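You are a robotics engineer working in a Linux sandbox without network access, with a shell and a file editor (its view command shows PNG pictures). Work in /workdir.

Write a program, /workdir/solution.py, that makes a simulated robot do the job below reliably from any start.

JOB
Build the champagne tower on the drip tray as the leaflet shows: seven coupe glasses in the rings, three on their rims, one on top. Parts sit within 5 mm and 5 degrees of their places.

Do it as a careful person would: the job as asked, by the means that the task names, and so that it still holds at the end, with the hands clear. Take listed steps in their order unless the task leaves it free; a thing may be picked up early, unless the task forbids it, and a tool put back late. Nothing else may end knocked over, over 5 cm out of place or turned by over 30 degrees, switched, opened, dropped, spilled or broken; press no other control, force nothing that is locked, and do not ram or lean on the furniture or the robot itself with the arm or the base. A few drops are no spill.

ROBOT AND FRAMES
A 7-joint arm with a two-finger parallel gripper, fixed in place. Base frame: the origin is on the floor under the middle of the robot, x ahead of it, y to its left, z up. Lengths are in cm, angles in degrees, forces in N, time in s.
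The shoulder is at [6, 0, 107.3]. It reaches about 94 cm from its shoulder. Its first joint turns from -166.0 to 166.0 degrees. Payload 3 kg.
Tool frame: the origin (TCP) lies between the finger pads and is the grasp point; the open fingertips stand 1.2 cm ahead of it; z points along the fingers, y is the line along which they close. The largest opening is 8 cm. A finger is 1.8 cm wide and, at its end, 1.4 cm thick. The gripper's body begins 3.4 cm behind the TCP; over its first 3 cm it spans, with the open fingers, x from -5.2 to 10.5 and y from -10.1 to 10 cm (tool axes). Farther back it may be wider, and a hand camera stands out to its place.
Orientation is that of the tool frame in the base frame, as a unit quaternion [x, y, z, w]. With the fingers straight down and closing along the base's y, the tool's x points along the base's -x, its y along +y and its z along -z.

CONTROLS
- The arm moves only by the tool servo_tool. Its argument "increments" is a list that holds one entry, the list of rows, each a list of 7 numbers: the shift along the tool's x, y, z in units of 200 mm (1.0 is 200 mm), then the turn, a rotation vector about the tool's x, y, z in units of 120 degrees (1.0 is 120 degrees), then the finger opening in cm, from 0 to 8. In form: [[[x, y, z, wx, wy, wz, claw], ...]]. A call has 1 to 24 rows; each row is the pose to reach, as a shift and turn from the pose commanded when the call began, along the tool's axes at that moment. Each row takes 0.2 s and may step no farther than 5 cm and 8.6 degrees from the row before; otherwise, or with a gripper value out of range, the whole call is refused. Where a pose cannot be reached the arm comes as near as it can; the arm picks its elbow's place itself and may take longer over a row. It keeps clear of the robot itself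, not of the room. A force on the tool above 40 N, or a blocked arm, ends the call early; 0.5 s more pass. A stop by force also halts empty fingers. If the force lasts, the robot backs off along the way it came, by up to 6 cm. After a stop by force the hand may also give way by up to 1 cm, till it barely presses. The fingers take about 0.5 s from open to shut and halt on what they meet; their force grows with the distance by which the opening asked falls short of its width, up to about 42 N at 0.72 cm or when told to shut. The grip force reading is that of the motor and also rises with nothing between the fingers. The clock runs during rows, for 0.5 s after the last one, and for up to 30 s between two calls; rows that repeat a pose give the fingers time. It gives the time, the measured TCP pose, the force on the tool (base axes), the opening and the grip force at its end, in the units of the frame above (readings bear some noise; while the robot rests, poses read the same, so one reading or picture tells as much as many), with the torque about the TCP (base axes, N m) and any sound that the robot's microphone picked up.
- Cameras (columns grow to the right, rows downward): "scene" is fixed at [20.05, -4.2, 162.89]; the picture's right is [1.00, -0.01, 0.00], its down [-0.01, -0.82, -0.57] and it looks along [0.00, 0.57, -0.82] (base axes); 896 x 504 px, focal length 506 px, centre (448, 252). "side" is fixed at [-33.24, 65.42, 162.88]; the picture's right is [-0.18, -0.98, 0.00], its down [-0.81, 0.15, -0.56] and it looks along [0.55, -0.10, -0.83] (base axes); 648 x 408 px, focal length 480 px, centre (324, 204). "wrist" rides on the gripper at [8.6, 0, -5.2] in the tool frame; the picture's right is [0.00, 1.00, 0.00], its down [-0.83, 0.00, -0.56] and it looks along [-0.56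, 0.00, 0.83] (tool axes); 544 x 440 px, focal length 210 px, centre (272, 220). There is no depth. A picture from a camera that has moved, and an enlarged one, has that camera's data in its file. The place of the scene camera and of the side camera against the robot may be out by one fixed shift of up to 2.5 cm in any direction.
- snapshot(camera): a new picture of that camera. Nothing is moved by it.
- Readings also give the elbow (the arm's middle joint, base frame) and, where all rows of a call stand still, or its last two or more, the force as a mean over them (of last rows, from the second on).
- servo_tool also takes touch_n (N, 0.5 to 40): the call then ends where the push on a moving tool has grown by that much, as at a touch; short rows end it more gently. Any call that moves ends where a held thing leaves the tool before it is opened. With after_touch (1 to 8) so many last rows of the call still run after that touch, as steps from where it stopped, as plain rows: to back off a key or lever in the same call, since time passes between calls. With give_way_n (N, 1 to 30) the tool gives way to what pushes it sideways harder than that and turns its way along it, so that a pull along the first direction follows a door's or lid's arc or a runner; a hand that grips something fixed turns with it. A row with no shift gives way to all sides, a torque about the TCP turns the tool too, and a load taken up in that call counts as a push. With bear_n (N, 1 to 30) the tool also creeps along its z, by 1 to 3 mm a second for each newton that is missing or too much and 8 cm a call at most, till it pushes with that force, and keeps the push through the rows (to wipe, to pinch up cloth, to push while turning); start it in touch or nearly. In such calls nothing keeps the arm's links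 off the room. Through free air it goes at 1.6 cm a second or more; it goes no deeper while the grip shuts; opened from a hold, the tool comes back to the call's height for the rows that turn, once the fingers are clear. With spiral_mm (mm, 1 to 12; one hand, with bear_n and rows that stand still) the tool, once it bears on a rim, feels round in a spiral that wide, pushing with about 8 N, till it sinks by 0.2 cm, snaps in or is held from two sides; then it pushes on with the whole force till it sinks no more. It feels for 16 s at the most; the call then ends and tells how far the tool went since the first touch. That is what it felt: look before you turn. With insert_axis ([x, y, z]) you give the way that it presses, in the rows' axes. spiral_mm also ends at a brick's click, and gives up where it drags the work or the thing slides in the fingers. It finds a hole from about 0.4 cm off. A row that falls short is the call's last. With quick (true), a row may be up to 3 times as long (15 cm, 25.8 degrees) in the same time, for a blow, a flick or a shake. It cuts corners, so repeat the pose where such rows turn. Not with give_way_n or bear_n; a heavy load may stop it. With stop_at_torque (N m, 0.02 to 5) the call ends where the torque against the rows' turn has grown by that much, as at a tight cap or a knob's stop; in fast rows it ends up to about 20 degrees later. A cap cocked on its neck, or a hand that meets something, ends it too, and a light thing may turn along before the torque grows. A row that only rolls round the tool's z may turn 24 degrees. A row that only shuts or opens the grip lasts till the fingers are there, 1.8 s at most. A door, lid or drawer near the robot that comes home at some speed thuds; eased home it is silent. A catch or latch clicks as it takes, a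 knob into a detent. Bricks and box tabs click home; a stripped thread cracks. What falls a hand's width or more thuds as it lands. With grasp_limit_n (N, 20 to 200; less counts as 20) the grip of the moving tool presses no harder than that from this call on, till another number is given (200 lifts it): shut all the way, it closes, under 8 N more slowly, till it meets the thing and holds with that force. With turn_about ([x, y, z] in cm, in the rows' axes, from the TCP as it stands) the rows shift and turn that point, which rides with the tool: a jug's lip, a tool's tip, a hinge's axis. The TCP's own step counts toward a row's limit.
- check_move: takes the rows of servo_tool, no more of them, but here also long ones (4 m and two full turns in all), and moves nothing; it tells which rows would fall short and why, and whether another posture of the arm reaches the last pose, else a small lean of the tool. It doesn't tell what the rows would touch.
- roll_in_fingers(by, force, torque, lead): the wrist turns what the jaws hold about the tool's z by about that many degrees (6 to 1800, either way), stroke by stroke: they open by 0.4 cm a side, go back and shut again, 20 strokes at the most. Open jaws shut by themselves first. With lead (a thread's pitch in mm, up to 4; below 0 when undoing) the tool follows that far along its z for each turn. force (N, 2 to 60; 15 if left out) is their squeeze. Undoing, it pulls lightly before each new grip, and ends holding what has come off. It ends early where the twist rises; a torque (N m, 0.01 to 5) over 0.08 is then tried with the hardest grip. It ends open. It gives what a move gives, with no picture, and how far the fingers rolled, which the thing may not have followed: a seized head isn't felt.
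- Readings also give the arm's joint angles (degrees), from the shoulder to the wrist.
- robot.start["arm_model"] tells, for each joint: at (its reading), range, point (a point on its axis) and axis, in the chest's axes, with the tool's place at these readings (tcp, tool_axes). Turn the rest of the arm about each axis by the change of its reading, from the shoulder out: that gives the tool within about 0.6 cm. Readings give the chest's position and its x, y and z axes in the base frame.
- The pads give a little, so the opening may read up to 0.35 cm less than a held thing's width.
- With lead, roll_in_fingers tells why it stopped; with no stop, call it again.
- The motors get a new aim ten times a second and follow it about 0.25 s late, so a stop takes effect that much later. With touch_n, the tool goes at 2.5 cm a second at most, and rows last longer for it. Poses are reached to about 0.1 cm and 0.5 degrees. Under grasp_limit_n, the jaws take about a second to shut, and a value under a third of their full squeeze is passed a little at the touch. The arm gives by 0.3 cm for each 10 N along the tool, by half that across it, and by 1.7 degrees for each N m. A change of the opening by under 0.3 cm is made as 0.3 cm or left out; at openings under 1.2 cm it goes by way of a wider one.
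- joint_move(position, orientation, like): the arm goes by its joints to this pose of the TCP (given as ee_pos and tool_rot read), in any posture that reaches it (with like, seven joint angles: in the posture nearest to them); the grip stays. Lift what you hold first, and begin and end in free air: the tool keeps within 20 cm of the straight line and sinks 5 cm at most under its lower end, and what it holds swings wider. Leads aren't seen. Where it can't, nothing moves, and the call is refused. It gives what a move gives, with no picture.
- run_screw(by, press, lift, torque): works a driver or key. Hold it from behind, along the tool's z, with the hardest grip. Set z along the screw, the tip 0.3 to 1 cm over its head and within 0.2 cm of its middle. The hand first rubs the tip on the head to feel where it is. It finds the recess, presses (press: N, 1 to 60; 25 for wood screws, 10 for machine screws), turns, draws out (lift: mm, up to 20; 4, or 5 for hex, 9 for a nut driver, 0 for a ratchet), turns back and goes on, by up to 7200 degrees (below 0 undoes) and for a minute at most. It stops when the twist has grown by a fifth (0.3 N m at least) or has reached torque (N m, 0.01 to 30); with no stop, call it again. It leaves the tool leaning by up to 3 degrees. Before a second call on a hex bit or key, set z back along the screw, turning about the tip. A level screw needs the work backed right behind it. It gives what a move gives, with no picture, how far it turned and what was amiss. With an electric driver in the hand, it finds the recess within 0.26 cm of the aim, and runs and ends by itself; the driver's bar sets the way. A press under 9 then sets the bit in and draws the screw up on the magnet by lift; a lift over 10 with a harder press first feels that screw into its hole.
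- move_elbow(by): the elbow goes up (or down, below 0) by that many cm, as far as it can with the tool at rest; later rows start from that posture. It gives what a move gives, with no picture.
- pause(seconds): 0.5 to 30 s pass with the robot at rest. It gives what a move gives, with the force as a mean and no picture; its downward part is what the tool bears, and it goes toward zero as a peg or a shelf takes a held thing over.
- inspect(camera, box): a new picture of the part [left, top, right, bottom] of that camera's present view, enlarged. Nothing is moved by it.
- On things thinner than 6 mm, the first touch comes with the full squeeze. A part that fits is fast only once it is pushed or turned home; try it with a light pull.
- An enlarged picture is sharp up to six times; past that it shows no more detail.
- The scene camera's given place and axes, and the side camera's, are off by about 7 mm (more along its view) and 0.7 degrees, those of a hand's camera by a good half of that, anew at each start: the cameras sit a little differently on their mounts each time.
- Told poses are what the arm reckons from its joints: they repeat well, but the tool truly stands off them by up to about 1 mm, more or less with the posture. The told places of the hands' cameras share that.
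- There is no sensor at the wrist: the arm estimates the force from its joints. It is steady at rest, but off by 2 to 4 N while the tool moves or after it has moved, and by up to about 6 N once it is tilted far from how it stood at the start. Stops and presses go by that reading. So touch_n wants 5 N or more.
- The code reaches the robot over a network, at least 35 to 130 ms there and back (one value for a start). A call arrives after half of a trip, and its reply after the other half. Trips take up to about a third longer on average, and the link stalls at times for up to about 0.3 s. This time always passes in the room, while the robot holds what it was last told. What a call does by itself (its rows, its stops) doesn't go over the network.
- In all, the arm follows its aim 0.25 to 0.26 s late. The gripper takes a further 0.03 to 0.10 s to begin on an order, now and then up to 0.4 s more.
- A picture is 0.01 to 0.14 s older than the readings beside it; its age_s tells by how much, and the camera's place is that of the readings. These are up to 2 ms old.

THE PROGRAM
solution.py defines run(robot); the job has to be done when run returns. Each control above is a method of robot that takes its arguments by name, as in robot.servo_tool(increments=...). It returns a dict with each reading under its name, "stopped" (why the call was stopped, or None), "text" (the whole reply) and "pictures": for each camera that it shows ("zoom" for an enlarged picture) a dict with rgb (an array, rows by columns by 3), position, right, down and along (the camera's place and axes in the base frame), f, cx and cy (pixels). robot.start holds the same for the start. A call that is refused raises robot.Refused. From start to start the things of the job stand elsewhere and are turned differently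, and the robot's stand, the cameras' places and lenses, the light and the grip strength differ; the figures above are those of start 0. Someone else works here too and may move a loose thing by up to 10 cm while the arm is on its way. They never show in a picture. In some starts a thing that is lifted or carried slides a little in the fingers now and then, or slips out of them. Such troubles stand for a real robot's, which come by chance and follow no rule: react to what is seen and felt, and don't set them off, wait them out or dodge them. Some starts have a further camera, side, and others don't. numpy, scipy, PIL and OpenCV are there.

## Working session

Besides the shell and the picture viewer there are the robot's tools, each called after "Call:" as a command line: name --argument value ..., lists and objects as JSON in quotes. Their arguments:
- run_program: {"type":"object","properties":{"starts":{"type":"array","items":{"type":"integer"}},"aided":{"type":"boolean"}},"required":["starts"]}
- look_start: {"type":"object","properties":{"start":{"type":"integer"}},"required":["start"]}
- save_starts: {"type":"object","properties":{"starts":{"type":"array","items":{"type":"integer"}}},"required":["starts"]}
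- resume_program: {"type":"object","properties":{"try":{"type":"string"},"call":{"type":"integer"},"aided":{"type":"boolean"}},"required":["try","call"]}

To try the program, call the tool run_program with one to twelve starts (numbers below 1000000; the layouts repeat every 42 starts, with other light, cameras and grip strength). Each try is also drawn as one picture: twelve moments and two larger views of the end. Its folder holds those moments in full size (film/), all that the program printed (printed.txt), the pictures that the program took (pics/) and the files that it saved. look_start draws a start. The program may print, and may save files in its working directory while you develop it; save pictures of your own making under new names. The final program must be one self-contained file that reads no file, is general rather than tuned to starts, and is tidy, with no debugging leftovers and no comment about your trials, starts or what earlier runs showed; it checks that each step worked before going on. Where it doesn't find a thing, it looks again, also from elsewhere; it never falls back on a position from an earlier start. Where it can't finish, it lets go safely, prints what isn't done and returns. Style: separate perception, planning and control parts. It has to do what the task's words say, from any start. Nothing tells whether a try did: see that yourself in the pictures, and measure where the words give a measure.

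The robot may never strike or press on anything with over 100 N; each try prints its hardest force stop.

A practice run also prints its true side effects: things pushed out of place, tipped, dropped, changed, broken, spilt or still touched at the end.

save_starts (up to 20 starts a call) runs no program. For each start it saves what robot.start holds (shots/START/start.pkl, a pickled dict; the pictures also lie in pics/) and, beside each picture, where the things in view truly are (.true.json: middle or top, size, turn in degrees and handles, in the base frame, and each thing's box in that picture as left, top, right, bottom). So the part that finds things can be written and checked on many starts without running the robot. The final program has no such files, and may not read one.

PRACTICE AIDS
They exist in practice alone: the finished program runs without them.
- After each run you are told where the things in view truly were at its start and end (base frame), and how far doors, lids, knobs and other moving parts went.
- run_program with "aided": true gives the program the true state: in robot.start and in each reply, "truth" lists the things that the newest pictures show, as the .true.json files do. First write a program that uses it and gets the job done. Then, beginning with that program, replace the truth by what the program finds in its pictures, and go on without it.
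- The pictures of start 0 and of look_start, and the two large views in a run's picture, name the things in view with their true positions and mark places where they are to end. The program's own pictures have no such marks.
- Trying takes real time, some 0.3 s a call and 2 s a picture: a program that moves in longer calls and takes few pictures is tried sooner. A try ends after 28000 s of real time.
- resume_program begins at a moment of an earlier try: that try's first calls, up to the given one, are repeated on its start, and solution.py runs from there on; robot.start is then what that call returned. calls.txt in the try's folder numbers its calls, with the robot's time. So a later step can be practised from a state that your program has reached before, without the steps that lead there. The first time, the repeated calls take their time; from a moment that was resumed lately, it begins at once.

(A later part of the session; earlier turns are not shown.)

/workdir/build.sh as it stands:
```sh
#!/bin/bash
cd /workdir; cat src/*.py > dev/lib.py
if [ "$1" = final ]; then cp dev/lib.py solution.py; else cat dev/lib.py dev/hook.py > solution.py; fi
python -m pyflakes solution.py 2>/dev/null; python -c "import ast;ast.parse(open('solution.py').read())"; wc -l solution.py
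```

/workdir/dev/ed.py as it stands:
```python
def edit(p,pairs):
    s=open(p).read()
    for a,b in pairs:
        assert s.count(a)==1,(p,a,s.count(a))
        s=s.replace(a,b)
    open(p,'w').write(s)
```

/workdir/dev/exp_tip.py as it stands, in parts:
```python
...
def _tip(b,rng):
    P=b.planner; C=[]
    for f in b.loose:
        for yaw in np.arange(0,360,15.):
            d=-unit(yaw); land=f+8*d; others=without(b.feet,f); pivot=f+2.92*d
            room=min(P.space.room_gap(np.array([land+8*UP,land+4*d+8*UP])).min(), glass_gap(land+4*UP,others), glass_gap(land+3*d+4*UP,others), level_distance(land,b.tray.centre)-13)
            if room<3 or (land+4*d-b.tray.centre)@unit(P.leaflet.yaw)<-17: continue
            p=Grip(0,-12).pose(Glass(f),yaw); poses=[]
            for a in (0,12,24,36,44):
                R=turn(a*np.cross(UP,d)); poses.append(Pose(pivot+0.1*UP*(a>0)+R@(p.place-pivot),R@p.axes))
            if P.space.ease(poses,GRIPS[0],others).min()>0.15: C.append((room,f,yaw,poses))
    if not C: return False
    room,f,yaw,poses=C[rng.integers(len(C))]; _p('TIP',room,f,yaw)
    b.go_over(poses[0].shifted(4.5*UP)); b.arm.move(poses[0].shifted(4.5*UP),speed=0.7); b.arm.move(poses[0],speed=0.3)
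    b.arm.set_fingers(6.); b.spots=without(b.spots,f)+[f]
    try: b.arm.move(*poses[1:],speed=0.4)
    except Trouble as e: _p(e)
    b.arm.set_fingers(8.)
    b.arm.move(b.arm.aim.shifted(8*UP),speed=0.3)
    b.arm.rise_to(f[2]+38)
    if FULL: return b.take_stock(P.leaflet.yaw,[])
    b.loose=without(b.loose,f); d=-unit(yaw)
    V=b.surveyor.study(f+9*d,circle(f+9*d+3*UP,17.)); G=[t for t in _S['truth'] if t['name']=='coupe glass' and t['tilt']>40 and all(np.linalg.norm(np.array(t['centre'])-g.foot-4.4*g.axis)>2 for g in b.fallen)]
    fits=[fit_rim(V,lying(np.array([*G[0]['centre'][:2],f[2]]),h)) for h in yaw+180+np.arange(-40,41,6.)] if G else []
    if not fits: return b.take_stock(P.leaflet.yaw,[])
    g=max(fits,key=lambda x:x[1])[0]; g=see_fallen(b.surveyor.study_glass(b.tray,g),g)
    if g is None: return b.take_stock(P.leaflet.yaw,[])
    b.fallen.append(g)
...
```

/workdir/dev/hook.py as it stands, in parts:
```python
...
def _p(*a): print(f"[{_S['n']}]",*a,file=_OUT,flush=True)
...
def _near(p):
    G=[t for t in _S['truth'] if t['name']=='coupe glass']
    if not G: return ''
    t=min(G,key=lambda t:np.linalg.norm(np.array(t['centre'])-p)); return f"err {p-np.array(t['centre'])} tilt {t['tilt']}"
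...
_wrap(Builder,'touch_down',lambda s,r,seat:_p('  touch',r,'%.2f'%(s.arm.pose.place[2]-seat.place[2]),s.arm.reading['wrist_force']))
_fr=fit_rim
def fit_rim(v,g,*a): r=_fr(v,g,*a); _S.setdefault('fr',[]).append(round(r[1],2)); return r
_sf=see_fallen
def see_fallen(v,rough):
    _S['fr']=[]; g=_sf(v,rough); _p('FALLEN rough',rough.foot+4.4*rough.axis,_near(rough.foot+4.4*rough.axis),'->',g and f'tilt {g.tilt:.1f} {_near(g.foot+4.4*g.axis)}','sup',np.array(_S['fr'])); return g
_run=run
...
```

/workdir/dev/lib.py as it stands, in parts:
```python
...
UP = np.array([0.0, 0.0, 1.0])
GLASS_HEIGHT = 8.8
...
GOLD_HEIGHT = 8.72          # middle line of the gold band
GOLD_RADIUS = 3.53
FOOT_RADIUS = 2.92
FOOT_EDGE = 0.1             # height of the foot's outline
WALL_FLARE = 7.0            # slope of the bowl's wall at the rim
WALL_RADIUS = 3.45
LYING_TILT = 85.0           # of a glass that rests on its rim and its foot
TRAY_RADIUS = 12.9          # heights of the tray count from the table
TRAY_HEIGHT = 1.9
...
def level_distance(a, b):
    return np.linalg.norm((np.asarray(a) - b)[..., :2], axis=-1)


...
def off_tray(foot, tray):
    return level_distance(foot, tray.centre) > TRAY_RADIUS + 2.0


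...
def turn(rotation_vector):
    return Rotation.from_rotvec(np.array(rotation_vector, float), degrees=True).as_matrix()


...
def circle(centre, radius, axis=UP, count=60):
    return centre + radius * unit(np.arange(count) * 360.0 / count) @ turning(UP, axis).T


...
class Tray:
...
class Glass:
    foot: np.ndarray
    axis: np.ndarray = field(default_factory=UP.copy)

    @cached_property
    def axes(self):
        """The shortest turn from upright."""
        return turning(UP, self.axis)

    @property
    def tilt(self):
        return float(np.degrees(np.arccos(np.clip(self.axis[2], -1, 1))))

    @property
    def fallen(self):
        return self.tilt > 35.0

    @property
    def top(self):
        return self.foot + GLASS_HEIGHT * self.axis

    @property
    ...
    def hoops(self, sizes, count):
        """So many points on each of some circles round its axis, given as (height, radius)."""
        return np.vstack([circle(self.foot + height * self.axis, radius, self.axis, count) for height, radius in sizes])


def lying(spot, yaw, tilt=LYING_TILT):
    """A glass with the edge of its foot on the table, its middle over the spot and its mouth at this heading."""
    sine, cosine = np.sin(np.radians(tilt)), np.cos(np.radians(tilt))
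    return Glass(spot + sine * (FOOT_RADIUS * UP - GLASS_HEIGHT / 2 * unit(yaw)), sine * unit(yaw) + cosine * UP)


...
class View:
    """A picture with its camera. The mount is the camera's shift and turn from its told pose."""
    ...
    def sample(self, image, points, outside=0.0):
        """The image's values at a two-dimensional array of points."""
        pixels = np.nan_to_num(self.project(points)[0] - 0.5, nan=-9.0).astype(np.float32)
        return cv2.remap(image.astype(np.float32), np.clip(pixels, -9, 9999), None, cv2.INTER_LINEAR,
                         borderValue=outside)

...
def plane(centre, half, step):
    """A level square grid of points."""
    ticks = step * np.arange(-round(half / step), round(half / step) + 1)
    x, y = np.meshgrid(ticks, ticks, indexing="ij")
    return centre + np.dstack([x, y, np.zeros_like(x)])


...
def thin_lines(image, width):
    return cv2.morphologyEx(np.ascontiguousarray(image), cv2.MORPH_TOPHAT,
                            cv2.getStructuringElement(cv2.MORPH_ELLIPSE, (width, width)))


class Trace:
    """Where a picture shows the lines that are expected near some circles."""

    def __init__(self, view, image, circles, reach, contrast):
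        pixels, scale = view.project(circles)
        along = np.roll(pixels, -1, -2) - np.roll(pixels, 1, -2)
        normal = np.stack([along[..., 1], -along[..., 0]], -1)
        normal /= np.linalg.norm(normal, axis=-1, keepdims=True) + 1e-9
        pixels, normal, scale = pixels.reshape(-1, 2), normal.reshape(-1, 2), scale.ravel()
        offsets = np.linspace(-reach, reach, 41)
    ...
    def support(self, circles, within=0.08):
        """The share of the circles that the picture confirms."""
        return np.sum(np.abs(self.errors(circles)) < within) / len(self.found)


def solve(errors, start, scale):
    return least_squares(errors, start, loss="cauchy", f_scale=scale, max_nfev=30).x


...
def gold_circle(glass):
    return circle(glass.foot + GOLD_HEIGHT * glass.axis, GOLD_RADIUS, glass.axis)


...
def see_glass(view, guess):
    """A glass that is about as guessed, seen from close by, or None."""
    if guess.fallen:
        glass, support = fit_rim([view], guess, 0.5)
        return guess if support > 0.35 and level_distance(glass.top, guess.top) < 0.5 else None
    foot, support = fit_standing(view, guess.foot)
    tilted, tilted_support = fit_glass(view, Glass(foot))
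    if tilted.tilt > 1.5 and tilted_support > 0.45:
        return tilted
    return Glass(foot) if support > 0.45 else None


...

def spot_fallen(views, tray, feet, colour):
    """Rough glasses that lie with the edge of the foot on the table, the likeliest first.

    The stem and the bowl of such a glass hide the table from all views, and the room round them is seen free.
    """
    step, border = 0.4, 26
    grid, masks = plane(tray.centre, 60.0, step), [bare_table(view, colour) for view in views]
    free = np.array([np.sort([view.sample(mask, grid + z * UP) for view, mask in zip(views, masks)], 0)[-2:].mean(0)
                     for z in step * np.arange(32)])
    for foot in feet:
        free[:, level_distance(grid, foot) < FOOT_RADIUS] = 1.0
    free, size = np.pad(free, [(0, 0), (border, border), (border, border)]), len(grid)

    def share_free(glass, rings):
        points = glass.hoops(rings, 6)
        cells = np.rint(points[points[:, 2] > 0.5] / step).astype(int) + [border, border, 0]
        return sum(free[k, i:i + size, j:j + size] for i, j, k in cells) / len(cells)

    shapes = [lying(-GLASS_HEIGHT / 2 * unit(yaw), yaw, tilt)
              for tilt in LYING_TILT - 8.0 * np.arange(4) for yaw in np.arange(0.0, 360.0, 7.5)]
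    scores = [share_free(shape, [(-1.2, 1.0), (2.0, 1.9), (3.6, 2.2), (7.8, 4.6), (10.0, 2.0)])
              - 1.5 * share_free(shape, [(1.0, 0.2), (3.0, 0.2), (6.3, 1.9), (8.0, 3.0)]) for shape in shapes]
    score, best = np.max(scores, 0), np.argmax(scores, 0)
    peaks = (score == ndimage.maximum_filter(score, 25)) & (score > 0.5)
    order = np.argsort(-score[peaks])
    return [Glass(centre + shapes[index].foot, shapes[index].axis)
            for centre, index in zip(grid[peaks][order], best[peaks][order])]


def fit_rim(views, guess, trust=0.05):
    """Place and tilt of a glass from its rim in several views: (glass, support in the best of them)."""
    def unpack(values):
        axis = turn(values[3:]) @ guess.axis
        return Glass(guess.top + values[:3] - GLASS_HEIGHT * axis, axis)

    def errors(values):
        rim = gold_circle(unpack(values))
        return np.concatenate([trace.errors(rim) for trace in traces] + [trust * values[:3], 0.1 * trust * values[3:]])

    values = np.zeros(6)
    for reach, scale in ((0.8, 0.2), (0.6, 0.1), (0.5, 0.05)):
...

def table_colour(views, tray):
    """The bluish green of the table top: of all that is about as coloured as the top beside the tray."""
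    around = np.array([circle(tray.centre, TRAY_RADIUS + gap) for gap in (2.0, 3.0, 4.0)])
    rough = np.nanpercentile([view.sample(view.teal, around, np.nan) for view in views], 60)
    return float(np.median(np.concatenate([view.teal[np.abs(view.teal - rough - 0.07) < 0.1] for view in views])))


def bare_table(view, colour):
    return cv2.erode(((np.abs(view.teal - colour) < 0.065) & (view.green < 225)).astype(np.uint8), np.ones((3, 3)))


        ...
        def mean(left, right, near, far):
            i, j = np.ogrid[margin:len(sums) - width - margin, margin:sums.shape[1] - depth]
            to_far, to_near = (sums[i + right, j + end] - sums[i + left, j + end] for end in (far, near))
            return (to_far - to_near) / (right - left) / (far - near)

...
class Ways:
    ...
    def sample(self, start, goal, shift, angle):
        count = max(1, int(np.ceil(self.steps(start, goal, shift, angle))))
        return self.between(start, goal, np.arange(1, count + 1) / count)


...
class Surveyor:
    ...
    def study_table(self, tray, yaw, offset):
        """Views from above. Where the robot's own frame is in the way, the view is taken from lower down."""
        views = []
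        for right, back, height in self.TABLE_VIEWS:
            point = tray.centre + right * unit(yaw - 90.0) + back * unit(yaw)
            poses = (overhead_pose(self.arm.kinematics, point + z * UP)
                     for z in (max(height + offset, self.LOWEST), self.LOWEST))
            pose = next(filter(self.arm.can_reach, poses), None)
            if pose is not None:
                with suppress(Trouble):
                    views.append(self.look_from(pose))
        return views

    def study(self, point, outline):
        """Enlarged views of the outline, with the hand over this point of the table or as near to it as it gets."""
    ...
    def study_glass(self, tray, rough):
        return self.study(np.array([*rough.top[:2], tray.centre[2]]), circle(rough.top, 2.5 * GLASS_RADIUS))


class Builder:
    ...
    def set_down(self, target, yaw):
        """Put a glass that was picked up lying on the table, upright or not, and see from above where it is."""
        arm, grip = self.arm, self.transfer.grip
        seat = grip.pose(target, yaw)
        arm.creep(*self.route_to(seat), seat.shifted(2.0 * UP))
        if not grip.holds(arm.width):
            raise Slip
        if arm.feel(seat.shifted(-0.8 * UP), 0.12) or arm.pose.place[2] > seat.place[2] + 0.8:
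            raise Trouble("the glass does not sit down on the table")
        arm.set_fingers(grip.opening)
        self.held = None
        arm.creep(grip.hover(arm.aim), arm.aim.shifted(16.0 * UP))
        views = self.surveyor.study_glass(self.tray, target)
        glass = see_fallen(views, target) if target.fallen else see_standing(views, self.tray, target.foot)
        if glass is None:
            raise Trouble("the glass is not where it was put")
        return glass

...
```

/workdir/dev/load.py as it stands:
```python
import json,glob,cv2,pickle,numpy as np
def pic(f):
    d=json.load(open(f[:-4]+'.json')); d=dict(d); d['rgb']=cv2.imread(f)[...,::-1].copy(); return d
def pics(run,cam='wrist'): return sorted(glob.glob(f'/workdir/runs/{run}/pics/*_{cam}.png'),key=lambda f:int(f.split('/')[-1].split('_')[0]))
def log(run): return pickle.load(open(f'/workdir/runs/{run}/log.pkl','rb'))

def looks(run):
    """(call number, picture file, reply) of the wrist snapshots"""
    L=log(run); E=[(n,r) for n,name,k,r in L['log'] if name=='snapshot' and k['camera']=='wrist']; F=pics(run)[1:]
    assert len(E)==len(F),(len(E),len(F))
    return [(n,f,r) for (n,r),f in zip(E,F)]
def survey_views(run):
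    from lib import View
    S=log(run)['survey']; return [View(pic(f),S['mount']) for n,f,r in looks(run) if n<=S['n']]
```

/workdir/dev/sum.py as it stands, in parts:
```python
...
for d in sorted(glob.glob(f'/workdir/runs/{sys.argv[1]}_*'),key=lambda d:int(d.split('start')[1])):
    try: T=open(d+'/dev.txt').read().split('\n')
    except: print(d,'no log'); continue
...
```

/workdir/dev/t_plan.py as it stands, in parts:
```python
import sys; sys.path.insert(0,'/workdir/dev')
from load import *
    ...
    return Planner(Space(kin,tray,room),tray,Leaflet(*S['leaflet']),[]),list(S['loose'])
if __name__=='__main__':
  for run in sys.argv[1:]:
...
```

View /workdir/v/a.png

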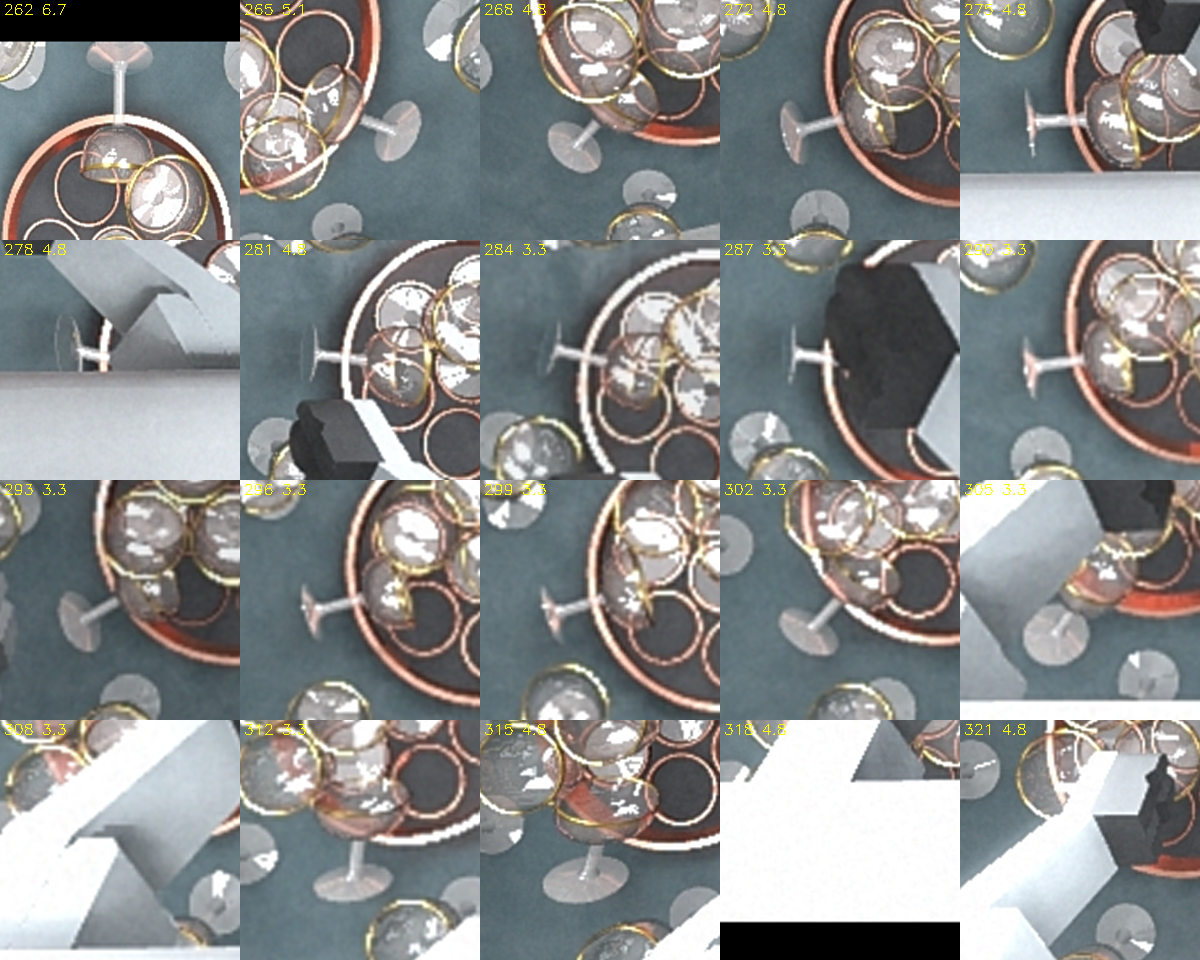

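```bash
cd /workdir && ls runs/026_start64/pics | sed -n '1,8p;150,158p'; ls runs/026_start64/pics | sed 's/.*_//' | sort | uniq -c; cat > dev/fall_set.py <<'E'
"""surveys with a fallen glass in them"""
import sys,glob,re; sys.path.insert(0,'/workdir/dev')
from load import *
def shots(run):
    L=log(run)['log']; F=sorted(glob.glob(f'/workdir/runs/{run}/pics/*.png'),key=lambda f:int(f.split('/')[-1].split('_')[0]))
    W=[f for f in F if f.endswith('_wrist.png')][1:]; Z=[f for f in F if f.endswith('_zoom.png')]
    w=[(n,r) for n,name,k,r in L if name=='snapshot' and k['camera']=='wrist']; z=[(n,r) for n,name,k,r in L if name=='inspect']
    assert len(w)==len(W) and len(z)==len(Z),(run,len(w),len(W),len(z),len(Z))
    return [(n,f,r) for (n,r),f in zip(w,W)],[(n,f,r) for (n,r),f in zip(z,Z)]
def fallen(r): return [t for t in r.get('truth') or [] if t['name']=='coupe glass' and t['tilt']>35 and 70<t['centre'][2]<81]
if __name__=='__main__':
    surveys,closes=[],[]
    for d in sorted(glob.glob('/workdir/runs/01[7-9]_*')+glob.glob('/workdir/runs/0[2-9]*')):
        run=d.split('/')[-1]
        try: L=log(run); W,Z=shots(run); S=L['survey']; T=open(d+'/dev.txt').read().split('\n')
        except Exception as e: print(run,'skip',repr(e)[:80]); continue
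        if not S: continue
        num=lambda l:int(l[1:l.index(']')]); a=None; zn={n-1 for n,_,_ in Z}
        for l in T:
            if '] TOWER' in l: a=num(l); built=len(re.search(r'TOWER \[([^\]]*)\]',l).group(1).replace(',',' ').split())
            if '] tray [' in l and a:
                V=[(n,f,r) for n,f,r in W if a<n<=num(l) and n not in zn][:17]
                G={tuple(np.round(t['centre'],0)):t for n,f,r in V[3:] for t in fallen(r)}
                U={tuple(np.round(t['centre'],0)):t['centre'] for n,f,r in V for t in r.get('truth') or [] if t['name']=='coupe glass' and t['tilt']<5}
                if len(V)>8: surveys.append(dict(run=run,n=a,files=[f for _,f,_ in V],mount=S['mount'],tray=S['tray'],fallen=list(G.values()),standing=list(U.values()),built=built))
                a=None
        for l in T:
            if '] FALLEN' in l:
                z=[(n,f,r) for n,f,r in Z if n<=num(l)][-3:]; G=[t for n,f,r in z for t in fallen(r)]
                m=re.search(r'rough \[([^\]]*)\]',l)
                closes.append(dict(run=run,n=num(l),files=[f for _,f,_ in z],mount=S['mount'],tray=S['tray'],fallen=G,rough=m and np.array(m.group(1).split(),float)))
    pickle.dump((surveys,closes),open('/workdir/dev/fall_set.pkl','wb'))
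    for s in surveys: print(s['run'],s['n'],len(s['files']),s['built'],[(t['centre'],t['tilt']) for t in s['fallen']])
    print(len(closes))
E
python dev/fall_set.py
```

```text
000_scene.json
000_scene.png
000_side.json
000_side.png
000_wrist.json
000_wrist.png
001_scene.json
001_scene.png
276_wrist.png
279_wrist.json
279_wrist.png
286_wrist.json
286_wrist.png
289_wrist.json
289_wrist.png
292_wrist.json
292_wrist.png
      2 scene.json
      2 scene.png
      1 side.json
      1 side.png
    273 wrist.json
    273 wrist.png
     54 zoom.json
     54 zoom.png
020_start53 skip FileNotFoundError(2, 'No such file or directory')
021_start53 skip FileNotFoundError(2, 'No such file or directory')
022_start53 skip FileNotFoundError(2, 'No such file or directory')
82
```

```bash
cd /workdir && sed -i "s/if '\] tray \[' in l and a:/if '] tray [' in l and 'mount' in l and a:/; s/if '\] TOWER' in l: a=num(l)/if '] TOWER' in l and 'mount' not in l: a=num(l)/" dev/fall_set.py && python dev/fall_set.py
```

```text
020_start53 skip FileNotFoundError(2, 'No such file or directory')
021_start53 skip FileNotFoundError(2, 'No such file or directory')
022_start53 skip FileNotFoundError(2, 'No such file or directory')
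017_start53 238 17 7 [([1.9, 59.5, 78.2], 70)]
017_start53 427 17 10 [([1.9, 59.5, 78.2], 70)]
017_start53 547 17 10 [([1.9, 59.5, 78.2], 70)]
017_start53 667 17 10 [([1.9, 59.5, 78.2], 70)]
017_start53 786 17 10 [([1.9, 59.5, 78.2], 70)]
017_start53 907 17 10 [([1.9, 59.5, 78.2], 70)]
018_start53 145 17 3 [([11.7, 62.7, 77.3], 85)]
018_start53 234 17 3 []
018_start53 329 17 4 []
018_start53 422 17 5 [([16.5, 51.2, 77.3], 85)]
018_start53 514 17 5 []
018_start53 637 17 7 [([3.5, 56.7, 77.3], 85)]
018_start53 741 17 7 []
018_start53 854 17 9 [([4.3, 54.0, 77.3], 85)]
018_start53 981 17 8 []
018_start53 1164 17 8 []
018_start53 1372 17 8 []
018_start53 1571 17 9 []
018_start53 1771 17 10 []
018_start53 1935 17 10 []
018_start53 2106 17 10 []
018_start53 2278 17 10 []
018_start53 2452 17 10 []
018_start9 150 17 3 [([-6.5, 60.9, 77.3], 85)]
018_start9 295 17 5 [([-7.6, 58.4, 77.3], 85)]
018_start9 447 17 7 [([11.0, 75.8, 77.3], 85)]
018_start9 545 17 7 []
019_start53 145 17 3 [([11.8, 63.0, 77.3], 85)]
019_start53 304 17 5 []
019_start53 427 17 7 [([20.3, 61.7, 77.3], 85)]
019_start53 533 17 7 []
019_start53 644 17 9 [([40.4, 11.5, 77.3], 85)]
019_start60 148 17 3 [([37.0, 33.1, 77.3], 85)]
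019_start60 377 17 10 [([37.0, 33.1, 77.3], 85)]
019_start60 452 17 10 [([37.0, 33.1, 77.3], 85)]
019_start60 526 17 10 [([37.0, 33.1, 77.3], 85)]
019_start60 601 17 10 [([37.0, 33.1, 77.3], 85)]
019_start60 674 17 10 [([37.0, 33.1, 77.3], 85)]
023_start61 324 17 5 []
023_start61 420 17 6 []
023_start61 657 17 8 []
024_start60 129 17 2 [([37.0, 32.8, 77.3], 85)]
024_start60 343 17 5 [([34.4, 33.8, 77.3], 85)]
024_start60 551 17 7 [([42.1, 26.8, 77.3], 85)]
024_start61 138 17 2 [([41.9, 39.0, 77.3], 85)]
024_start61 321 17 5 []
024_start61 440 17 7 []
024_start61 528 17 8 []
025_start62 152 17 3 []
025_start62 340 17 8 [([42.1, 42.8, 78.2], 70)]
026_start64 90 17 0 []
026_start64 269 17 5 [([23.7, 54.6, 77.7], 79)]
026_start64 385 17 6 [([22.9, 56.3, 77.5], 81)]
026_start64 557 17 10 [([22.9, 56.3, 77.5], 81)]
026_start64 631 17 10 [([22.9, 56.3, 77.5], 81)]
026_start64 704 17 10 [([22.9, 56.3, 77.5], 81)]
026_start64 777 17 10 [([22.9, 56.3, 77.5], 81)]
026_start64 851 17 10 [([22.9, 56.3, 77.5], 81)]
026_start71 148 17 3 []
026_start71 394 17 10 []
026_start71 468 17 10 []
026_start72 85 17 0 []
82
```

```bash
cd /workdir && cat > dev/t_stem.py <<'E'
import sys,time; sys.path.insert(0,'/workdir/dev')
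from load import *
import lib; from lib import *
np.set_printoptions(precision=2,suppress=True,linewidth=200)
surveys,closes=pickle.load(open('/workdir/dev/fall_set.pkl','rb'))
def pale_lines(v): return np.clip((thin_lines(v.rgb.min(2),7)-10)/30,0,1)
def spot(views,tray):
    step,border=0.4,20
    grid=plane(tray.centre,60.,step); size=len(grid)
    def volume(images,count):
        out=[]
        for z in step*np.arange(count):
            S=np.array([v.sample(im,grid+z*UP,np.nan) for v,im in zip(views,images)])
            out.append(np.nansum(S,0)/np.maximum(np.isfinite(S).sum(0),6))
        return np.pad(np.array(out,np.float32),[(0,0),(border,border),(border,border)])
    pale=volume([pale_lines(v) for v in views],20); gold=ndimage.maximum_filter(volume([v.gold_lines for v in views],28),2)
    def share(vol,g,rings,count):
        cells=np.rint(g.hoops(rings,count)/step).astype(int); cells=cells[cells[:,2]>1]+[border,border,0]
        return sum(vol[k,i:i+size,j:j+size] for i,j,k in cells)/len(cells)
    shapes=[lying(np.zeros(3),yaw,tilt) for tilt in LYING_TILT-6.*np.arange(5) for yaw in np.arange(0,360,7.5)]
    H=np.arange(1.,4.6,0.5)
    A=np.array([share(pale,g,[(h,0) for h in H],1)-share(pale,g,[(h,1.2) for h in H[1::2]],4) for g in shapes])
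    B=np.array([share(gold,g,[(GOLD_HEIGHT,GOLD_RADIUS)],16)-share(gold,g,[(GOLD_HEIGHT,1.8)],6) for g in shapes])
    S=A+B; score,best=S.max(0),S.argmax(0)
    I,J=np.nonzero((score==ndimage.maximum_filter(score,25))&(score>0.15)); o=np.argsort(-score[I,J])[:3]
    return [(score[i,j],A[best[i,j],i,j],B[best[i,j],i,j],Glass(grid[i,j]+shapes[best[i,j]].foot,shapes[best[i,j]].axis)) for i,j in zip(I[o],J[o])]
def one(s):
    V=[View(pic(f),s['mount']) for f in s['files']]; t=time.time(); R=spot(V,Tray(*s['tray']))
    out=[]
    for sc,a,b,g in R:
        c=g.foot+4.4*g.axis; e=min([np.linalg.norm(c-t['centre']) for t in s['fallen']],default=99)
        out.append('%.2f(%.2f %.2f)%s'%(sc,a,b,' HIT %.1f t%.0f'%(e,g.tilt) if e<5 else ''))
    return '%s %d %s | '%(s['run'],s['n'],[t['tilt'] for t in s['fallen']])+'  '.join(out)+' %.0fs'%(time.time()-t)
if __name__=='__main__':
    from multiprocessing import Pool
    cv2.setNumThreads(1); seen=set(); U=[]
    for s in surveys:
        key=(s['run'],s['built'],str(s['fallen']))
        if key not in seen and (s['fallen'] or s['run']>'02'): U.append(s)
        seen.add(key)
    for l in Pool(2).imap(one,U): print(l,flush=True)
E
./build.sh >/dev/null; OMP_NUM_THREADS=1 python dev/t_stem.py
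```

```text
017_start53 238 [70] | 0.59(0.59 -0.00)  0.56(0.55 0.02)  0.55(0.54 0.01) 4s
017_start53 427 [70] | 0.59(0.59 0.00)  0.55(0.55 0.01)  0.55(0.55 -0.00) 4s
018_start53 145 [85] | 0.61(0.62 -0.00)  0.60(0.59 0.01)  0.57(0.55 0.02) 4s
018_start53 422 [85] | 0.62(0.62 -0.00)  0.60(0.56 0.04) HIT 0.4 t85  0.60(0.57 0.03) 4s
018_start53 637 [85] | 0.63(0.64 -0.00)  0.56(0.57 -0.01)  0.53(0.52 0.01) 4s
018_start53 854 [85] | 0.63(0.63 -0.00)  0.54(0.57 -0.03)  0.53(0.50 0.03) 4s
018_start9 150 [85] | 0.62(0.59 0.03)  0.58(0.58 0.00)  0.50(0.48 0.03) 4s
018_start9 295 [85] | 0.59(0.59 0.00)  0.57(0.57 -0.00)  0.53(0.52 0.01) 4s
018_start9 447 [85] | 0.72(0.74 -0.02) HIT 0.1 t85  0.58(0.57 0.01)  0.56(0.52 0.03) 4s
019_start53 145 [85] | 0.63(0.64 -0.01)  0.60(0.58 0.02)  0.58(0.50 0.08) HIT 0.1 t85 4s
019_start53 427 [85] | 0.62(0.62 -0.00)  0.56(0.56 0.00) HIT 3.2 t85  0.56(0.55 0.00) 4s
019_start53 644 [85] | 0.60(0.60 -0.01)  0.54(0.53 0.00)  0.53(0.53 -0.00) 4s
019_start60 148 [85] | 0.64(0.64 0.00) HIT 3.5 t79  0.56(0.53 0.03)  0.54(0.54 0.00) 4s
019_start60 377 [85] | 0.63(0.63 0.00) HIT 3.5 t79  0.52(0.51 0.02)  0.52(0.52 -0.00) 4s
023_start61 324 [] | 0.53(0.39 0.14)  0.44(0.43 0.01)  0.43(0.47 -0.05) 4s
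023_start61 420 [] | 0.55(0.41 0.14)  0.43(0.41 0.02)  0.41(0.41 0.00) 4s
023_start61 657 [] | 0.50(0.32 0.18)  0.42(0.45 -0.02)  0.42(0.40 0.02) 4s
024_start60 129 [85] | 0.61(0.61 -0.00) HIT 3.2 t79  0.58(0.54 0.04)  0.54(0.53 0.00) 4s
024_start60 343 [85] | 0.63(0.54 0.09) HIT 0.1 t85  0.55(0.52 0.03)  0.51(0.50 0.00) 4s
024_start60 551 [85] | 0.68(0.55 0.14) HIT 0.1 t85  0.55(0.52 0.03)  0.52(0.52 0.00) 4s
024_start61 138 [85] | 0.56(0.42 0.14)  0.53(0.49 0.05) HIT 0.3 t85  0.49(0.45 0.04) 4s
024_start61 321 [] | 0.60(0.45 0.15)  0.45(0.44 0.01)  0.44(0.36 0.08) 4s
024_start61 440 [] | 0.54(0.41 0.13)  0.48(0.47 0.01)  0.42(0.50 -0.08) 4s
024_start61 528 [] | 0.53(0.38 0.14)  0.45(0.45 0.01)  0.40(0.40 0.00) 4s
025_start62 152 [] | 0.49(0.39 0.10)  0.48(0.49 -0.01)  0.41(0.29 0.12) 4s
025_start62 340 [70] | 0.55(0.43 0.13) HIT 0.2 t73  0.49(0.49 -0.01)  0.40(0.36 0.04) 4s
026_start64 90 [] | 0.61(0.59 0.02)  0.60(0.60 0.00)  0.50(0.50 0.00) 3s
026_start64 269 [79] | 0.61(0.61 0.00)  0.54(0.49 0.05)  0.51(0.41 0.10) 3s
026_start64 385 [81] | 0.62(0.56 0.07) HIT 0.2 t79  0.61(0.61 0.00)  0.54(0.49 0.05) 3s
026_start64 557 [81] | 0.58(0.58 -0.00)  0.54(0.55 -0.00) HIT 0.2 t79  0.53(0.50 0.03) 3s
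026_start71 148 [] | 0.63(0.62 0.01)  0.62(0.62 0.00)  0.56(0.54 0.02) 3s
026_start71 394 [] | 0.60(0.59 0.01)  0.59(0.59 0.00)  0.54(0.53 0.02) 4s
026_start72 85 [] | 0.55(0.48 0.07)  0.52(0.51 0.01)  0.50(0.50 0.00) 4s
```

```bash
cd /workdir && python - <<'E'
s=open('dev/t_stem.py').read()
a=s.index('def spot(');b=s.index('def one(')
s=s[:a]+'''def spot(views,tray,feet):
    step,border=0.4,20
    grid=plane(tray.centre,60.,step); size=len(grid); colour=table_colour(views,tray)
    def volume(images,count,merge):
        return np.array([merge(np.sort([v.sample(im,grid+z*UP) for v,im in zip(views,images)],0)) for z in step*np.arange(count)])
    free=volume([bare_table(v,colour) for v in views],28,lambda S:S[-2:].mean(0))
    pale=volume([pale_lines(v) for v in views],20,lambda S:S[-10:].mean(0))
    for foot in feet: free[:,level_distance(grid,foot)<FOOT_RADIUS]=1.
    intray=level_distance(grid,tray.centre)<TRAY_RADIUS+0.5
    room=np.where(intray,0.7,free)
    free,pale,room=[np.pad(v,[(0,0),(border,border),(border,border)]) for v in(free,pale,room)]
    def share(vol,g,rings,count=6):
        cells=np.rint(g.hoops(rings,count)/step).astype(int); cells=cells[(cells[:,2]>1)&(cells[:,2]<len(vol))]+[border,border,0]
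        return sum(vol[k,i:i+size,j:j+size] for i,j,k in cells)/len(cells)
    shapes=[lying(np.zeros(3),yaw,tilt) for tilt in LYING_TILT-6.*np.arange(5) for yaw in np.arange(0,360,7.5)]
    H=np.arange(1.,4.6,0.5)
    A=np.array([share(pale,g,[(h,0) for h in H],1)-share(pale,g,[(h,1.2) for h in (-1.5,1.5,3.)]+[(-1.5,0)],4) for g in shapes])
    B=np.array([share(room,g,[(-1.2,1.0),(2.0,1.9),(3.6,2.2),(7.8,4.6),(10.0,2.0)])-1.5*share(free,g,[(1.0,0.2),(3.0,0.2),(6.3,1.9),(8.0,3.0)]) for g in shapes])
    F=np.array([level_distance(grid+g.foot+1.0*g.axis,tray.centre)>TRAY_RADIUS+0.5 for g in shapes])
    S=(A+B)*F; score,best=S.max(0),S.argmax(0)
    I,J=np.nonzero((score==ndimage.maximum_filter(score,25))&(score>0.15)); o=np.argsort(-score[I,J])[:3]
    return [(score[i,j],A[best[i,j],i,j],B[best[i,j],i,j],Glass(grid[i,j]+shapes[best[i,j]].foot,shapes[best[i,j]].axis)) for i,j in zip(I[o],J[o])]
'''+s[b:]
s=s.replace("R=spot(V,Tray(*s['tray']))","T=Tray(*s['tray']); R=spot(V,T,[np.array(c) for c in s['standing'] if off_tray(np.array(c),T)])")
s=s.replace("if e<5 else ''))","if e<5 else ' r%.0f'%level_distance(c,T.centre)))")
open('dev/t_stem.py','w').write(s)
E
OMP_NUM_THREADS=1 python dev/t_stem.py
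```

```text
017_start53 238 [70] | 1.49(0.75 0.74) HIT 0.3 t73  1.23(0.64 0.59) r61  1.17(0.59 0.58) r12 5s
017_start53 427 [70] | 1.50(0.80 0.69) HIT 0.3 t67  1.25(0.65 0.60) r61  1.18(0.39 0.79) r11 5s
018_start53 145 [85] | 1.73(0.77 0.95) HIT 0.3 t85  1.20(0.62 0.58) r61  1.10(0.35 0.75) r11 5s
018_start53 422 [85] | 1.75(0.83 0.92) HIT 0.2 t85  1.17(0.62 0.55) r61  1.17(0.39 0.77) r11 5s
018_start53 637 [85] | 1.78(0.80 0.98) HIT 0.2 t85  1.17(0.40 0.78) r11  1.15(0.56 0.59) r61 4s
018_start53 854 [85] | 1.59(0.64 0.95) HIT 0.3 t85  1.20(0.59 0.60) r61  1.16(0.41 0.75) r12 5s
018_start9 150 [85] | 1.70(0.77 0.92) HIT 0.2 t85  1.10(0.35 0.74) r12  1.08(0.30 0.77) r11 5s
018_start9 295 [85] | 1.56(0.74 0.82) HIT 0.2 t85  1.26(0.47 0.79) r11  1.16(0.41 0.75) r12 5s
018_start9 447 [85] | 1.72(0.75 0.98) HIT 0.3 t85  1.25(0.45 0.80) r11  1.18(0.42 0.76) r10 4s
019_start53 145 [85] | 1.77(0.79 0.98) HIT 0.5 t79  1.18(0.58 0.60) r61  1.08(0.32 0.76) r11 4s
019_start53 427 [85] | 1.81(0.86 0.95) HIT 0.2 t85  1.24(0.64 0.60) r61  1.16(0.40 0.76) r11 5s
019_start53 644 [85] | 1.60(0.70 0.90) HIT 0.3 t85  1.21(0.60 0.60) r61  1.17(0.42 0.74) r12 4s
019_start60 148 [85] | 1.66(0.76 0.90) HIT 0.3 t85  1.23(0.45 0.78) r11  1.17(0.41 0.76) r10 5s
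019_start60 377 [85] | 1.63(0.76 0.87) HIT 0.5 t79  1.18(0.38 0.80) r12  1.17(0.42 0.75) r11 5s
023_start61 324 [] | 1.25(0.49 0.77) r12  1.24(0.47 0.77) r11  1.18(0.42 0.76) r10 5s
023_start61 420 [] | 1.25(0.48 0.78) r11  1.21(0.43 0.79) r12  1.21(0.46 0.74) r12 5s
023_start61 657 [] | 1.22(0.45 0.77) r12  1.22(0.45 0.77) r11  1.20(0.43 0.77) r11 5s
024_start60 129 [85] | 1.67(0.74 0.93) HIT 0.4 t85  1.13(0.62 0.52) r62  1.13(0.40 0.73) r11 5s
024_start60 343 [85] | 1.67(0.77 0.90) HIT 0.4 t79  1.21(0.43 0.78) r11  1.17(0.39 0.78) r11 5s
024_start60 551 [85] | 1.79(0.81 0.99) HIT 0.4 t85  1.18(0.42 0.76) r11  1.18(0.42 0.76) r10 5s
024_start61 138 [85] | 1.68(0.70 0.97) HIT 0.2 t85  1.15(0.43 0.72) r12  0.93(0.50 0.43) r59 5s
024_start61 321 [] | 1.24(0.47 0.77) r11  1.23(0.45 0.78) r12  1.17(0.41 0.76) r10 5s
024_start61 440 [] | 1.25(0.49 0.76) r11  1.23(0.45 0.78) r11  1.17(0.39 0.77) r11 5s
024_start61 528 [] | 1.27(0.49 0.78) r12  1.24(0.44 0.80) r12  1.19(0.42 0.77) r11 4s
025_start62 152 [] | 1.13(0.35 0.77) r11  1.00(0.39 0.61) r11  0.87(0.41 0.46) r60 5s
025_start62 340 [70] | 1.66(0.78 0.87) HIT 0.2 t73  1.17(0.42 0.75) r12  1.16(0.38 0.78) r11 5s
026_start64 90 [] | 1.16(0.57 0.60) r61  0.98(0.39 0.59) r12  0.96(0.60 0.36) r21 5s
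026_start64 269 [79] | 1.56(0.71 0.84) HIT 0.4 t79  1.18(0.46 0.72) r12  1.16(0.38 0.78) r11 5s
026_start64 385 [81] | 1.68(0.80 0.88) HIT 0.3 t85  1.17(0.45 0.73) r12  1.17(0.61 0.57) r12 5s
026_start64 557 [81] | 1.66(0.77 0.89) HIT 0.6 t85  1.20(0.59 0.62) r12  1.18(0.45 0.73) r12 5s
026_start71 148 [] | 1.17(0.61 0.56) r62  1.14(0.47 0.67) r11  1.13(0.34 0.79) r11 5s
026_start71 394 [] | 1.25(0.49 0.76) r12  1.17(0.40 0.76) r12  1.14(0.35 0.79) r12 5s
026_start72 85 [] | 1.23(0.63 0.60) r61  0.92(0.53 0.39) r52  0.91(0.53 0.38) r12 4s
```

```bash
cd /workdir && python - <<'E'
import sys; sys.path.insert(0,'dev')
from ed import edit
s=open('src/1_perception.py').read()
a=s.index('def spot_fallen(');b=s.index('def table_colour(')
s=s[:a]+'''def spot_fallen(views, tray, feet, colour):
    """Rough glasses that lie with the edge of the foot on the table, the likeliest first.

    The stem of such a glass shows as a short pale line. Stem and bowl hide the table from all views,
    and the room round them is seen free, except over the tray.
    """
    step, border = 0.4, 20
    grid = plane(tray.centre, 60.0, step)
    size, from_tray = len(grid), level_distance(grid, tray.centre) - TRAY_RADIUS

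    def volume(images, best):
        layers = (np.sort([view.sample(image, grid + z * UP) for view, image in zip(views, images)], 0)[-best:].mean(0)
                  for z in step * np.arange(32))
        return np.pad(list(layers), [(0, 0), (border, border), (border, border)])

    def share(values, glass, sizes, count=6):
        cells = np.rint(glass.hoops(sizes, count) / step).astype(int) + [border, border, 0]
        cells = cells[cells[:, 2] > 1]
        return sum(values[k, i:i + size, j:j + size] for i, j, k in cells) / len(cells)

    def score(glass):
        stem = share(pale, glass, [(height, 0.0) for height in np.linspace(*STEM, 8)], 1)
        stem -= share(pale, glass, [(-1.5, 0.0), (-1.5, 1.2), (1.5, 1.2), (3.0, 1.2)], 4)
        body = share(around, glass, [(-1.2, 1.0), (2.0, 1.9), (3.6, 2.2), (7.8, 4.6), (10.0, 2.0)])
        body -= 1.5 * share(free, glass, [(1.0, 0.2), (3.0, 0.2), (6.3, 1.9), (8.0, 3.0)])
        return (stem + body) * (level_distance(grid + glass.foot + glass.axis, tray.centre) > TRAY_RADIUS + 0.5)

    pale, free = volume([view.pale_lines for view in views], 10), volume([bare_table(v, colour) for v in views], 2)
    for foot in feet:
        free[:, np.pad(level_distance(grid, foot) < FOOT_RADIUS, border)] = 1.0
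    around = np.where(np.pad(from_tray < 0.5, border), 0.7, free)
    shapes = [lying(np.zeros(3), yaw, tilt)
              for tilt in LYING_TILT - 6.0 * np.arange(5) for yaw in np.arange(0.0, 360.0, 7.5)]
    scores = np.array([score(shape) for shape in shapes])
    top, best = scores.max(0), scores.argmax(0)
    peaks = (top == ndimage.maximum_filter(top, 25)) & (top > 1.25)
    order = np.argsort(-top[peaks])
    return [Glass(centre + shapes[index].foot, shapes[index].axis)
            for centre, index in zip(grid[peaks][order], best[peaks][order])]


def stem_line(glass):
    return glass.foot + np.linspace(*STEM, 30)[:, None] * glass.axis


def fit_lying(views, guess, trust=0.05):
    """Place and tilt of a fallen glass from its rim and its stem: (glass, support of the rim, support of the stem)."""
    def unpack(values):
        axis = turn(values[3:]) @ guess.axis
        return Glass(guess.top + values[:3] - GLASS_HEIGHT * axis, axis)

    def errors(values):
        rim, stem = gold_circle(unpack(values)), stem_line(unpack(values))
        return np.concatenate([trace.errors(rim) for trace in rims] + [trace.errors(stem) for trace in stems]
                              + [trust * values[:3], 0.1 * trust * values[3:]])

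    values = np.zeros(6)
    for reach, scale in ((0.8, 0.2), (0.6, 0.1), (0.5, 0.05)):
        rims = [Trace(view, view.gold, gold_circle(unpack(values)), reach, 12) for view in views]
        stems = [Trace(view, view.pale, stem_line(unpack(values)), reach + 0.4, 25) for view in views]
        values = solve(errors, values, scale)
    glass = unpack(values)
    return (glass, np.mean([trace.support(gold_circle(glass), 0.12) for trace in rims]),
            max(trace.support(stem_line(glass), 0.12) for trace in stems))


def see_fallen(views, tray, rough):
    """A fallen glass near a rough one, from enlarged views, or None."""
    guesses = [Glass(rough.foot + shift * rough.axis, turn(swing * UP) @ rough.axis)
               for shift in (0.0, -0.6, -1.2, 0.6) for swing in (0.0, -8.0, 8.0)]
    glass, rim, stem = max((fit_lying(views, guess) for guess in guesses), key=lambda fit: fit[1] + 0.5 * fit[2])
    lowest = circle(glass.foot, FOOT_RADIUS, glass.axis)[:, 2].min() - tray.centre[2]
    return glass if glass.fallen and rim > 0.25 and stem > 0.5 and -0.7 < lowest < TRAY_HEIGHT else None


'''+s[b:]
open('src/1_perception.py','w').write(s)
edit('src/1_perception.py',[
('''    @cached_property
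    def gold_lines(self):''','''    @cached_property
    def pale(self):
        return self.rgb.min(2)

    @property
    def pale_lines(self):
        return np.clip((thin_lines(self.pale, 7) - 10) / 30, 0, 1)

    @cached_property
    def gold_lines(self):'''),
('''        glass, support = fit_rim([view], guess, 0.5)
        return guess if support > 0.35 and level_distance(glass.top, guess.top) < 0.5 else None
''','''        glass, rim, stem = fit_lying([view], guess, 0.5)
        return guess if rim + stem > 0.7 and level_distance(glass.top, guess.top) < 0.5 else None
'''),
('"""Where a picture shows the lines that are expected near some circles."""','"""Where a picture shows the lines that are expected near some curves."""'),
])
s=open('src/1_perception.py').read()
a=s.index('class Trace:');b=s.index('def solve(')
s=s[:a]+s[a:b].replace('circles','curves')+s[b:]
open('src/1_perception.py','w').write(s)
edit('src/0_head.py',[("WALL_FLARE =","STEM = (1.0, 4.5)           # heights between which the stem is thin\nWALL_FLARE =")])
edit('src/5_job.py',[("""            with suppress(Trouble):
                if self.missing > 0 and (glass := see_fallen(self.surveyor.study_glass(self.tray, rough), rough)):
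                    self.fallen.append(glass)
""","""            with suppress(Trouble):
                if self.missing > 0:
                    glass = see_fallen(self.surveyor.study_glass(self.tray, rough), self.tray, rough)
                    self.fallen += [glass] if glass else []
"""),
("glass = see_fallen(views, target) if target.fallen","glass = see_fallen(views, self.tray, target) if target.fallen")])
edit('dev/hook.py',[("""_fr=fit_rim
def fit_rim(v,g,*a): r=_fr(v,g,*a); _S.setdefault('fr',[]).append(round(r[1],2)); return r""","""_fr=fit_lying
def fit_lying(v,g,*a):
    r=_fr(v,g,*a); _S.setdefault('fr',[]).append('%.0f/%.0f'%(100*r[1],100*r[2]))
    if a: _p('  confirm',_S['fr'][-1],r[0].top-g.top)
    return r"""),
("def see_fallen(v,rough):\n    _S['fr']=[]; g=_sf(v,rough)","def see_fallen(v,tray,rough):\n    _S['fr']=[]; g=_sf(v,tray,rough)"),
("np.array(_S['fr'])","' '.join(_S['fr'])")])
s=open('dev/exp_tip.py').read().replace('fit_rim','fit_lying').replace("see_fallen(b.surveyor.study_glass(b.tray,g),g)","see_fallen(b.surveyor.study_glass(b.tray,g),b.tray,g)").replace("key=lambda x:x[1])","key=lambda x:x[1]+x[2])")
open('dev/exp_tip.py','w').write(s)
E
./build.sh; cat > dev/t_stem2.py <<'E'
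import sys,time; sys.path.insert(0,'/workdir/dev')
from load import *
import lib; from lib import *
np.set_printoptions(precision=2,suppress=True,linewidth=200)
surveys,closes=pickle.load(open('/workdir/dev/fall_set.pkl','rb'))
def one(s):
    V=[View(pic(f),s['mount']) for f in s['files']]; T=Tray(*s['tray']); t=time.time()
    R=spot_fallen(V,T,[np.array(c) for c in s['standing'] if off_tray(np.array(c),T)],table_colour(V,T)); out='%s %d %s n=%d %.0fs'%(s['run'],s['n'],[t['tilt'] for t in s['fallen']],len(R),time.time()-t)
    for g in R[:3]:
        c=g.foot+4.4*g.axis; e=min([np.linalg.norm(c-t['centre']) for t in s['fallen']],default=99); out+=' | e %.1f'%e
        C=[k for k in closes if k['run']==s['run'] and s['n']<k['n']<s['n']+110 and k['rough'] is not None and np.linalg.norm(k['rough']-c)<5]
        if C:
            Z=[View(pic(f),s['mount']) for f in C[0]['files']]; t=time.time(); f=see_fallen(Z,T,g)
            if f is None: out+=' None %s'%np.array(fit_lying(Z,g)[1:])
            else: out+=' fit %s tilt %.1f sup %s low %.2f %.0fs'%(f.foot+4.4*f.axis-s['fallen'][0]['centre'],f.tilt,np.array(fit_lying(Z,f)[1:]),circle(f.foot,FOOT_RADIUS,f.axis)[:,2].min()-T.centre[2],time.time()-t)
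    return out
if __name__=='__main__':
    from multiprocessing import Pool
    cv2.setNumThreads(1)
    for l in Pool(2).imap(one,[s for s in surveys if s['fallen'] and s['run']>'018_z' or s['run']=='017_start53' and s['n']<300]): print(l,flush=True)
E
OMP_NUM_THREADS=1 python dev/t_stem2.py
```

```text
1721 solution.py
017_start53 238 [70] n=1 6s | e 0.3
019_start53 145 [85] n=1 6s | e 0.5 fit [-0.02  0.01 -0.03] tilt 83.6 sup [0.82 1.  ] low -0.17 1s
019_start53 427 [85] n=1 6s | e 0.2 fit [-0.06 -0.03 -0.04] tilt 84.7 sup [0.73 1.  ] low -0.11 1s
019_start53 644 [85] n=1 6s | e 0.3 fit [-0.01  0.07 -0.05] tilt 84.1 sup [0.81 1.  ] low -0.15 1s
019_start60 148 [85] n=1 5s | e 0.3 fit [ 0.01 -0.05 -0.03] tilt 85.1 sup [0.73 1.  ] low -0.01 1s
019_start60 377 [85] n=1 5s | e 0.5 fit [ 0.   -0.06 -0.03] tilt 85.2 sup [0.7 1. ] low -0.01 1s
019_start60 452 [85] n=1 5s | e 0.3 fit [-0.01 -0.05 -0.08] tilt 85.1 sup [0.73 1.  ] low -0.06 1s
019_start60 526 [85] n=1 5s | e 0.3 fit [ 0.01 -0.05 -0.03] tilt 85.2 sup [0.72 1.  ] low -0.01 1s
019_start60 601 [85] n=1 5s | e 0.3 fit [ 0.01 -0.06 -0.01] tilt 85.2 sup [0.69 1.  ] low 0.01 1s
019_start60 674 [85] n=1 5s | e 0.5 fit [-0.01 -0.06 -0.07] tilt 85.2 sup [0.72 1.  ] low -0.05 1s
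024_start60 129 [85] n=1 5s | e 0.4 fit [-0.05  0.03 -0.09] tilt 85.1 sup [0.71 1.  ] low -0.07 1s
024_start60 343 [85] n=1 5s | e 0.4 fit [-0.03 -0.04 -0.13] tilt 85.2 sup [0.72 1.  ] low -0.10 1s
024_start60 551 [85] n=1 5s | e 0.4 fit [-0.01  0.   -0.08] tilt 83.9 sup [0.75 1.  ] low -0.15 1s
024_start61 138 [85] n=1 5s | e 0.2 fit [-0.19 -0.04 -0.  ] tilt 85.1 sup [0.64 1.  ] low 0.02 1s
025_start62 340 [70] n=1 5s | e 0.2 fit [-0.09 -0.03  0.04] tilt 70.6 sup [0.78 1.  ] low 0.01 1s
026_start64 269 [79] n=1 5s | e 0.4
026_start64 385 [81] n=1 5s | e 0.3 fit [-0.04 -0.03 -0.04] tilt 80.8 sup [0.42 1.  ] low -0.08 1s
026_start64 557 [81] n=1 5s | e 0.6 fit [-0.03 -0.02  0.01] tilt 80.7 sup [0.42 1.  ] low -0.04 1s
026_start64 631 [81] n=1 5s | e 0.3 fit [-0.04 -0.02  0.04] tilt 80.7 sup [0.43 1.  ] low -0.01 1s
026_start64 704 [81] n=1 5s | e 0.3 fit [-0.02 -0.02  0.04] tilt 80.8 sup [0.42 1.  ] low -0.00 1s
026_start64 777 [81] n=1 5s | e 0.5 fit [-0.05 -0.02  0.03] tilt 80.8 sup [0.43 1.  ] low -0.01 1s
026_start64 851 [81] n=1 5s | e 0.3 fit [-0.03 -0.03  0.05] tilt 80.6 sup [0.42 1.  ] low 0.00 1s
```

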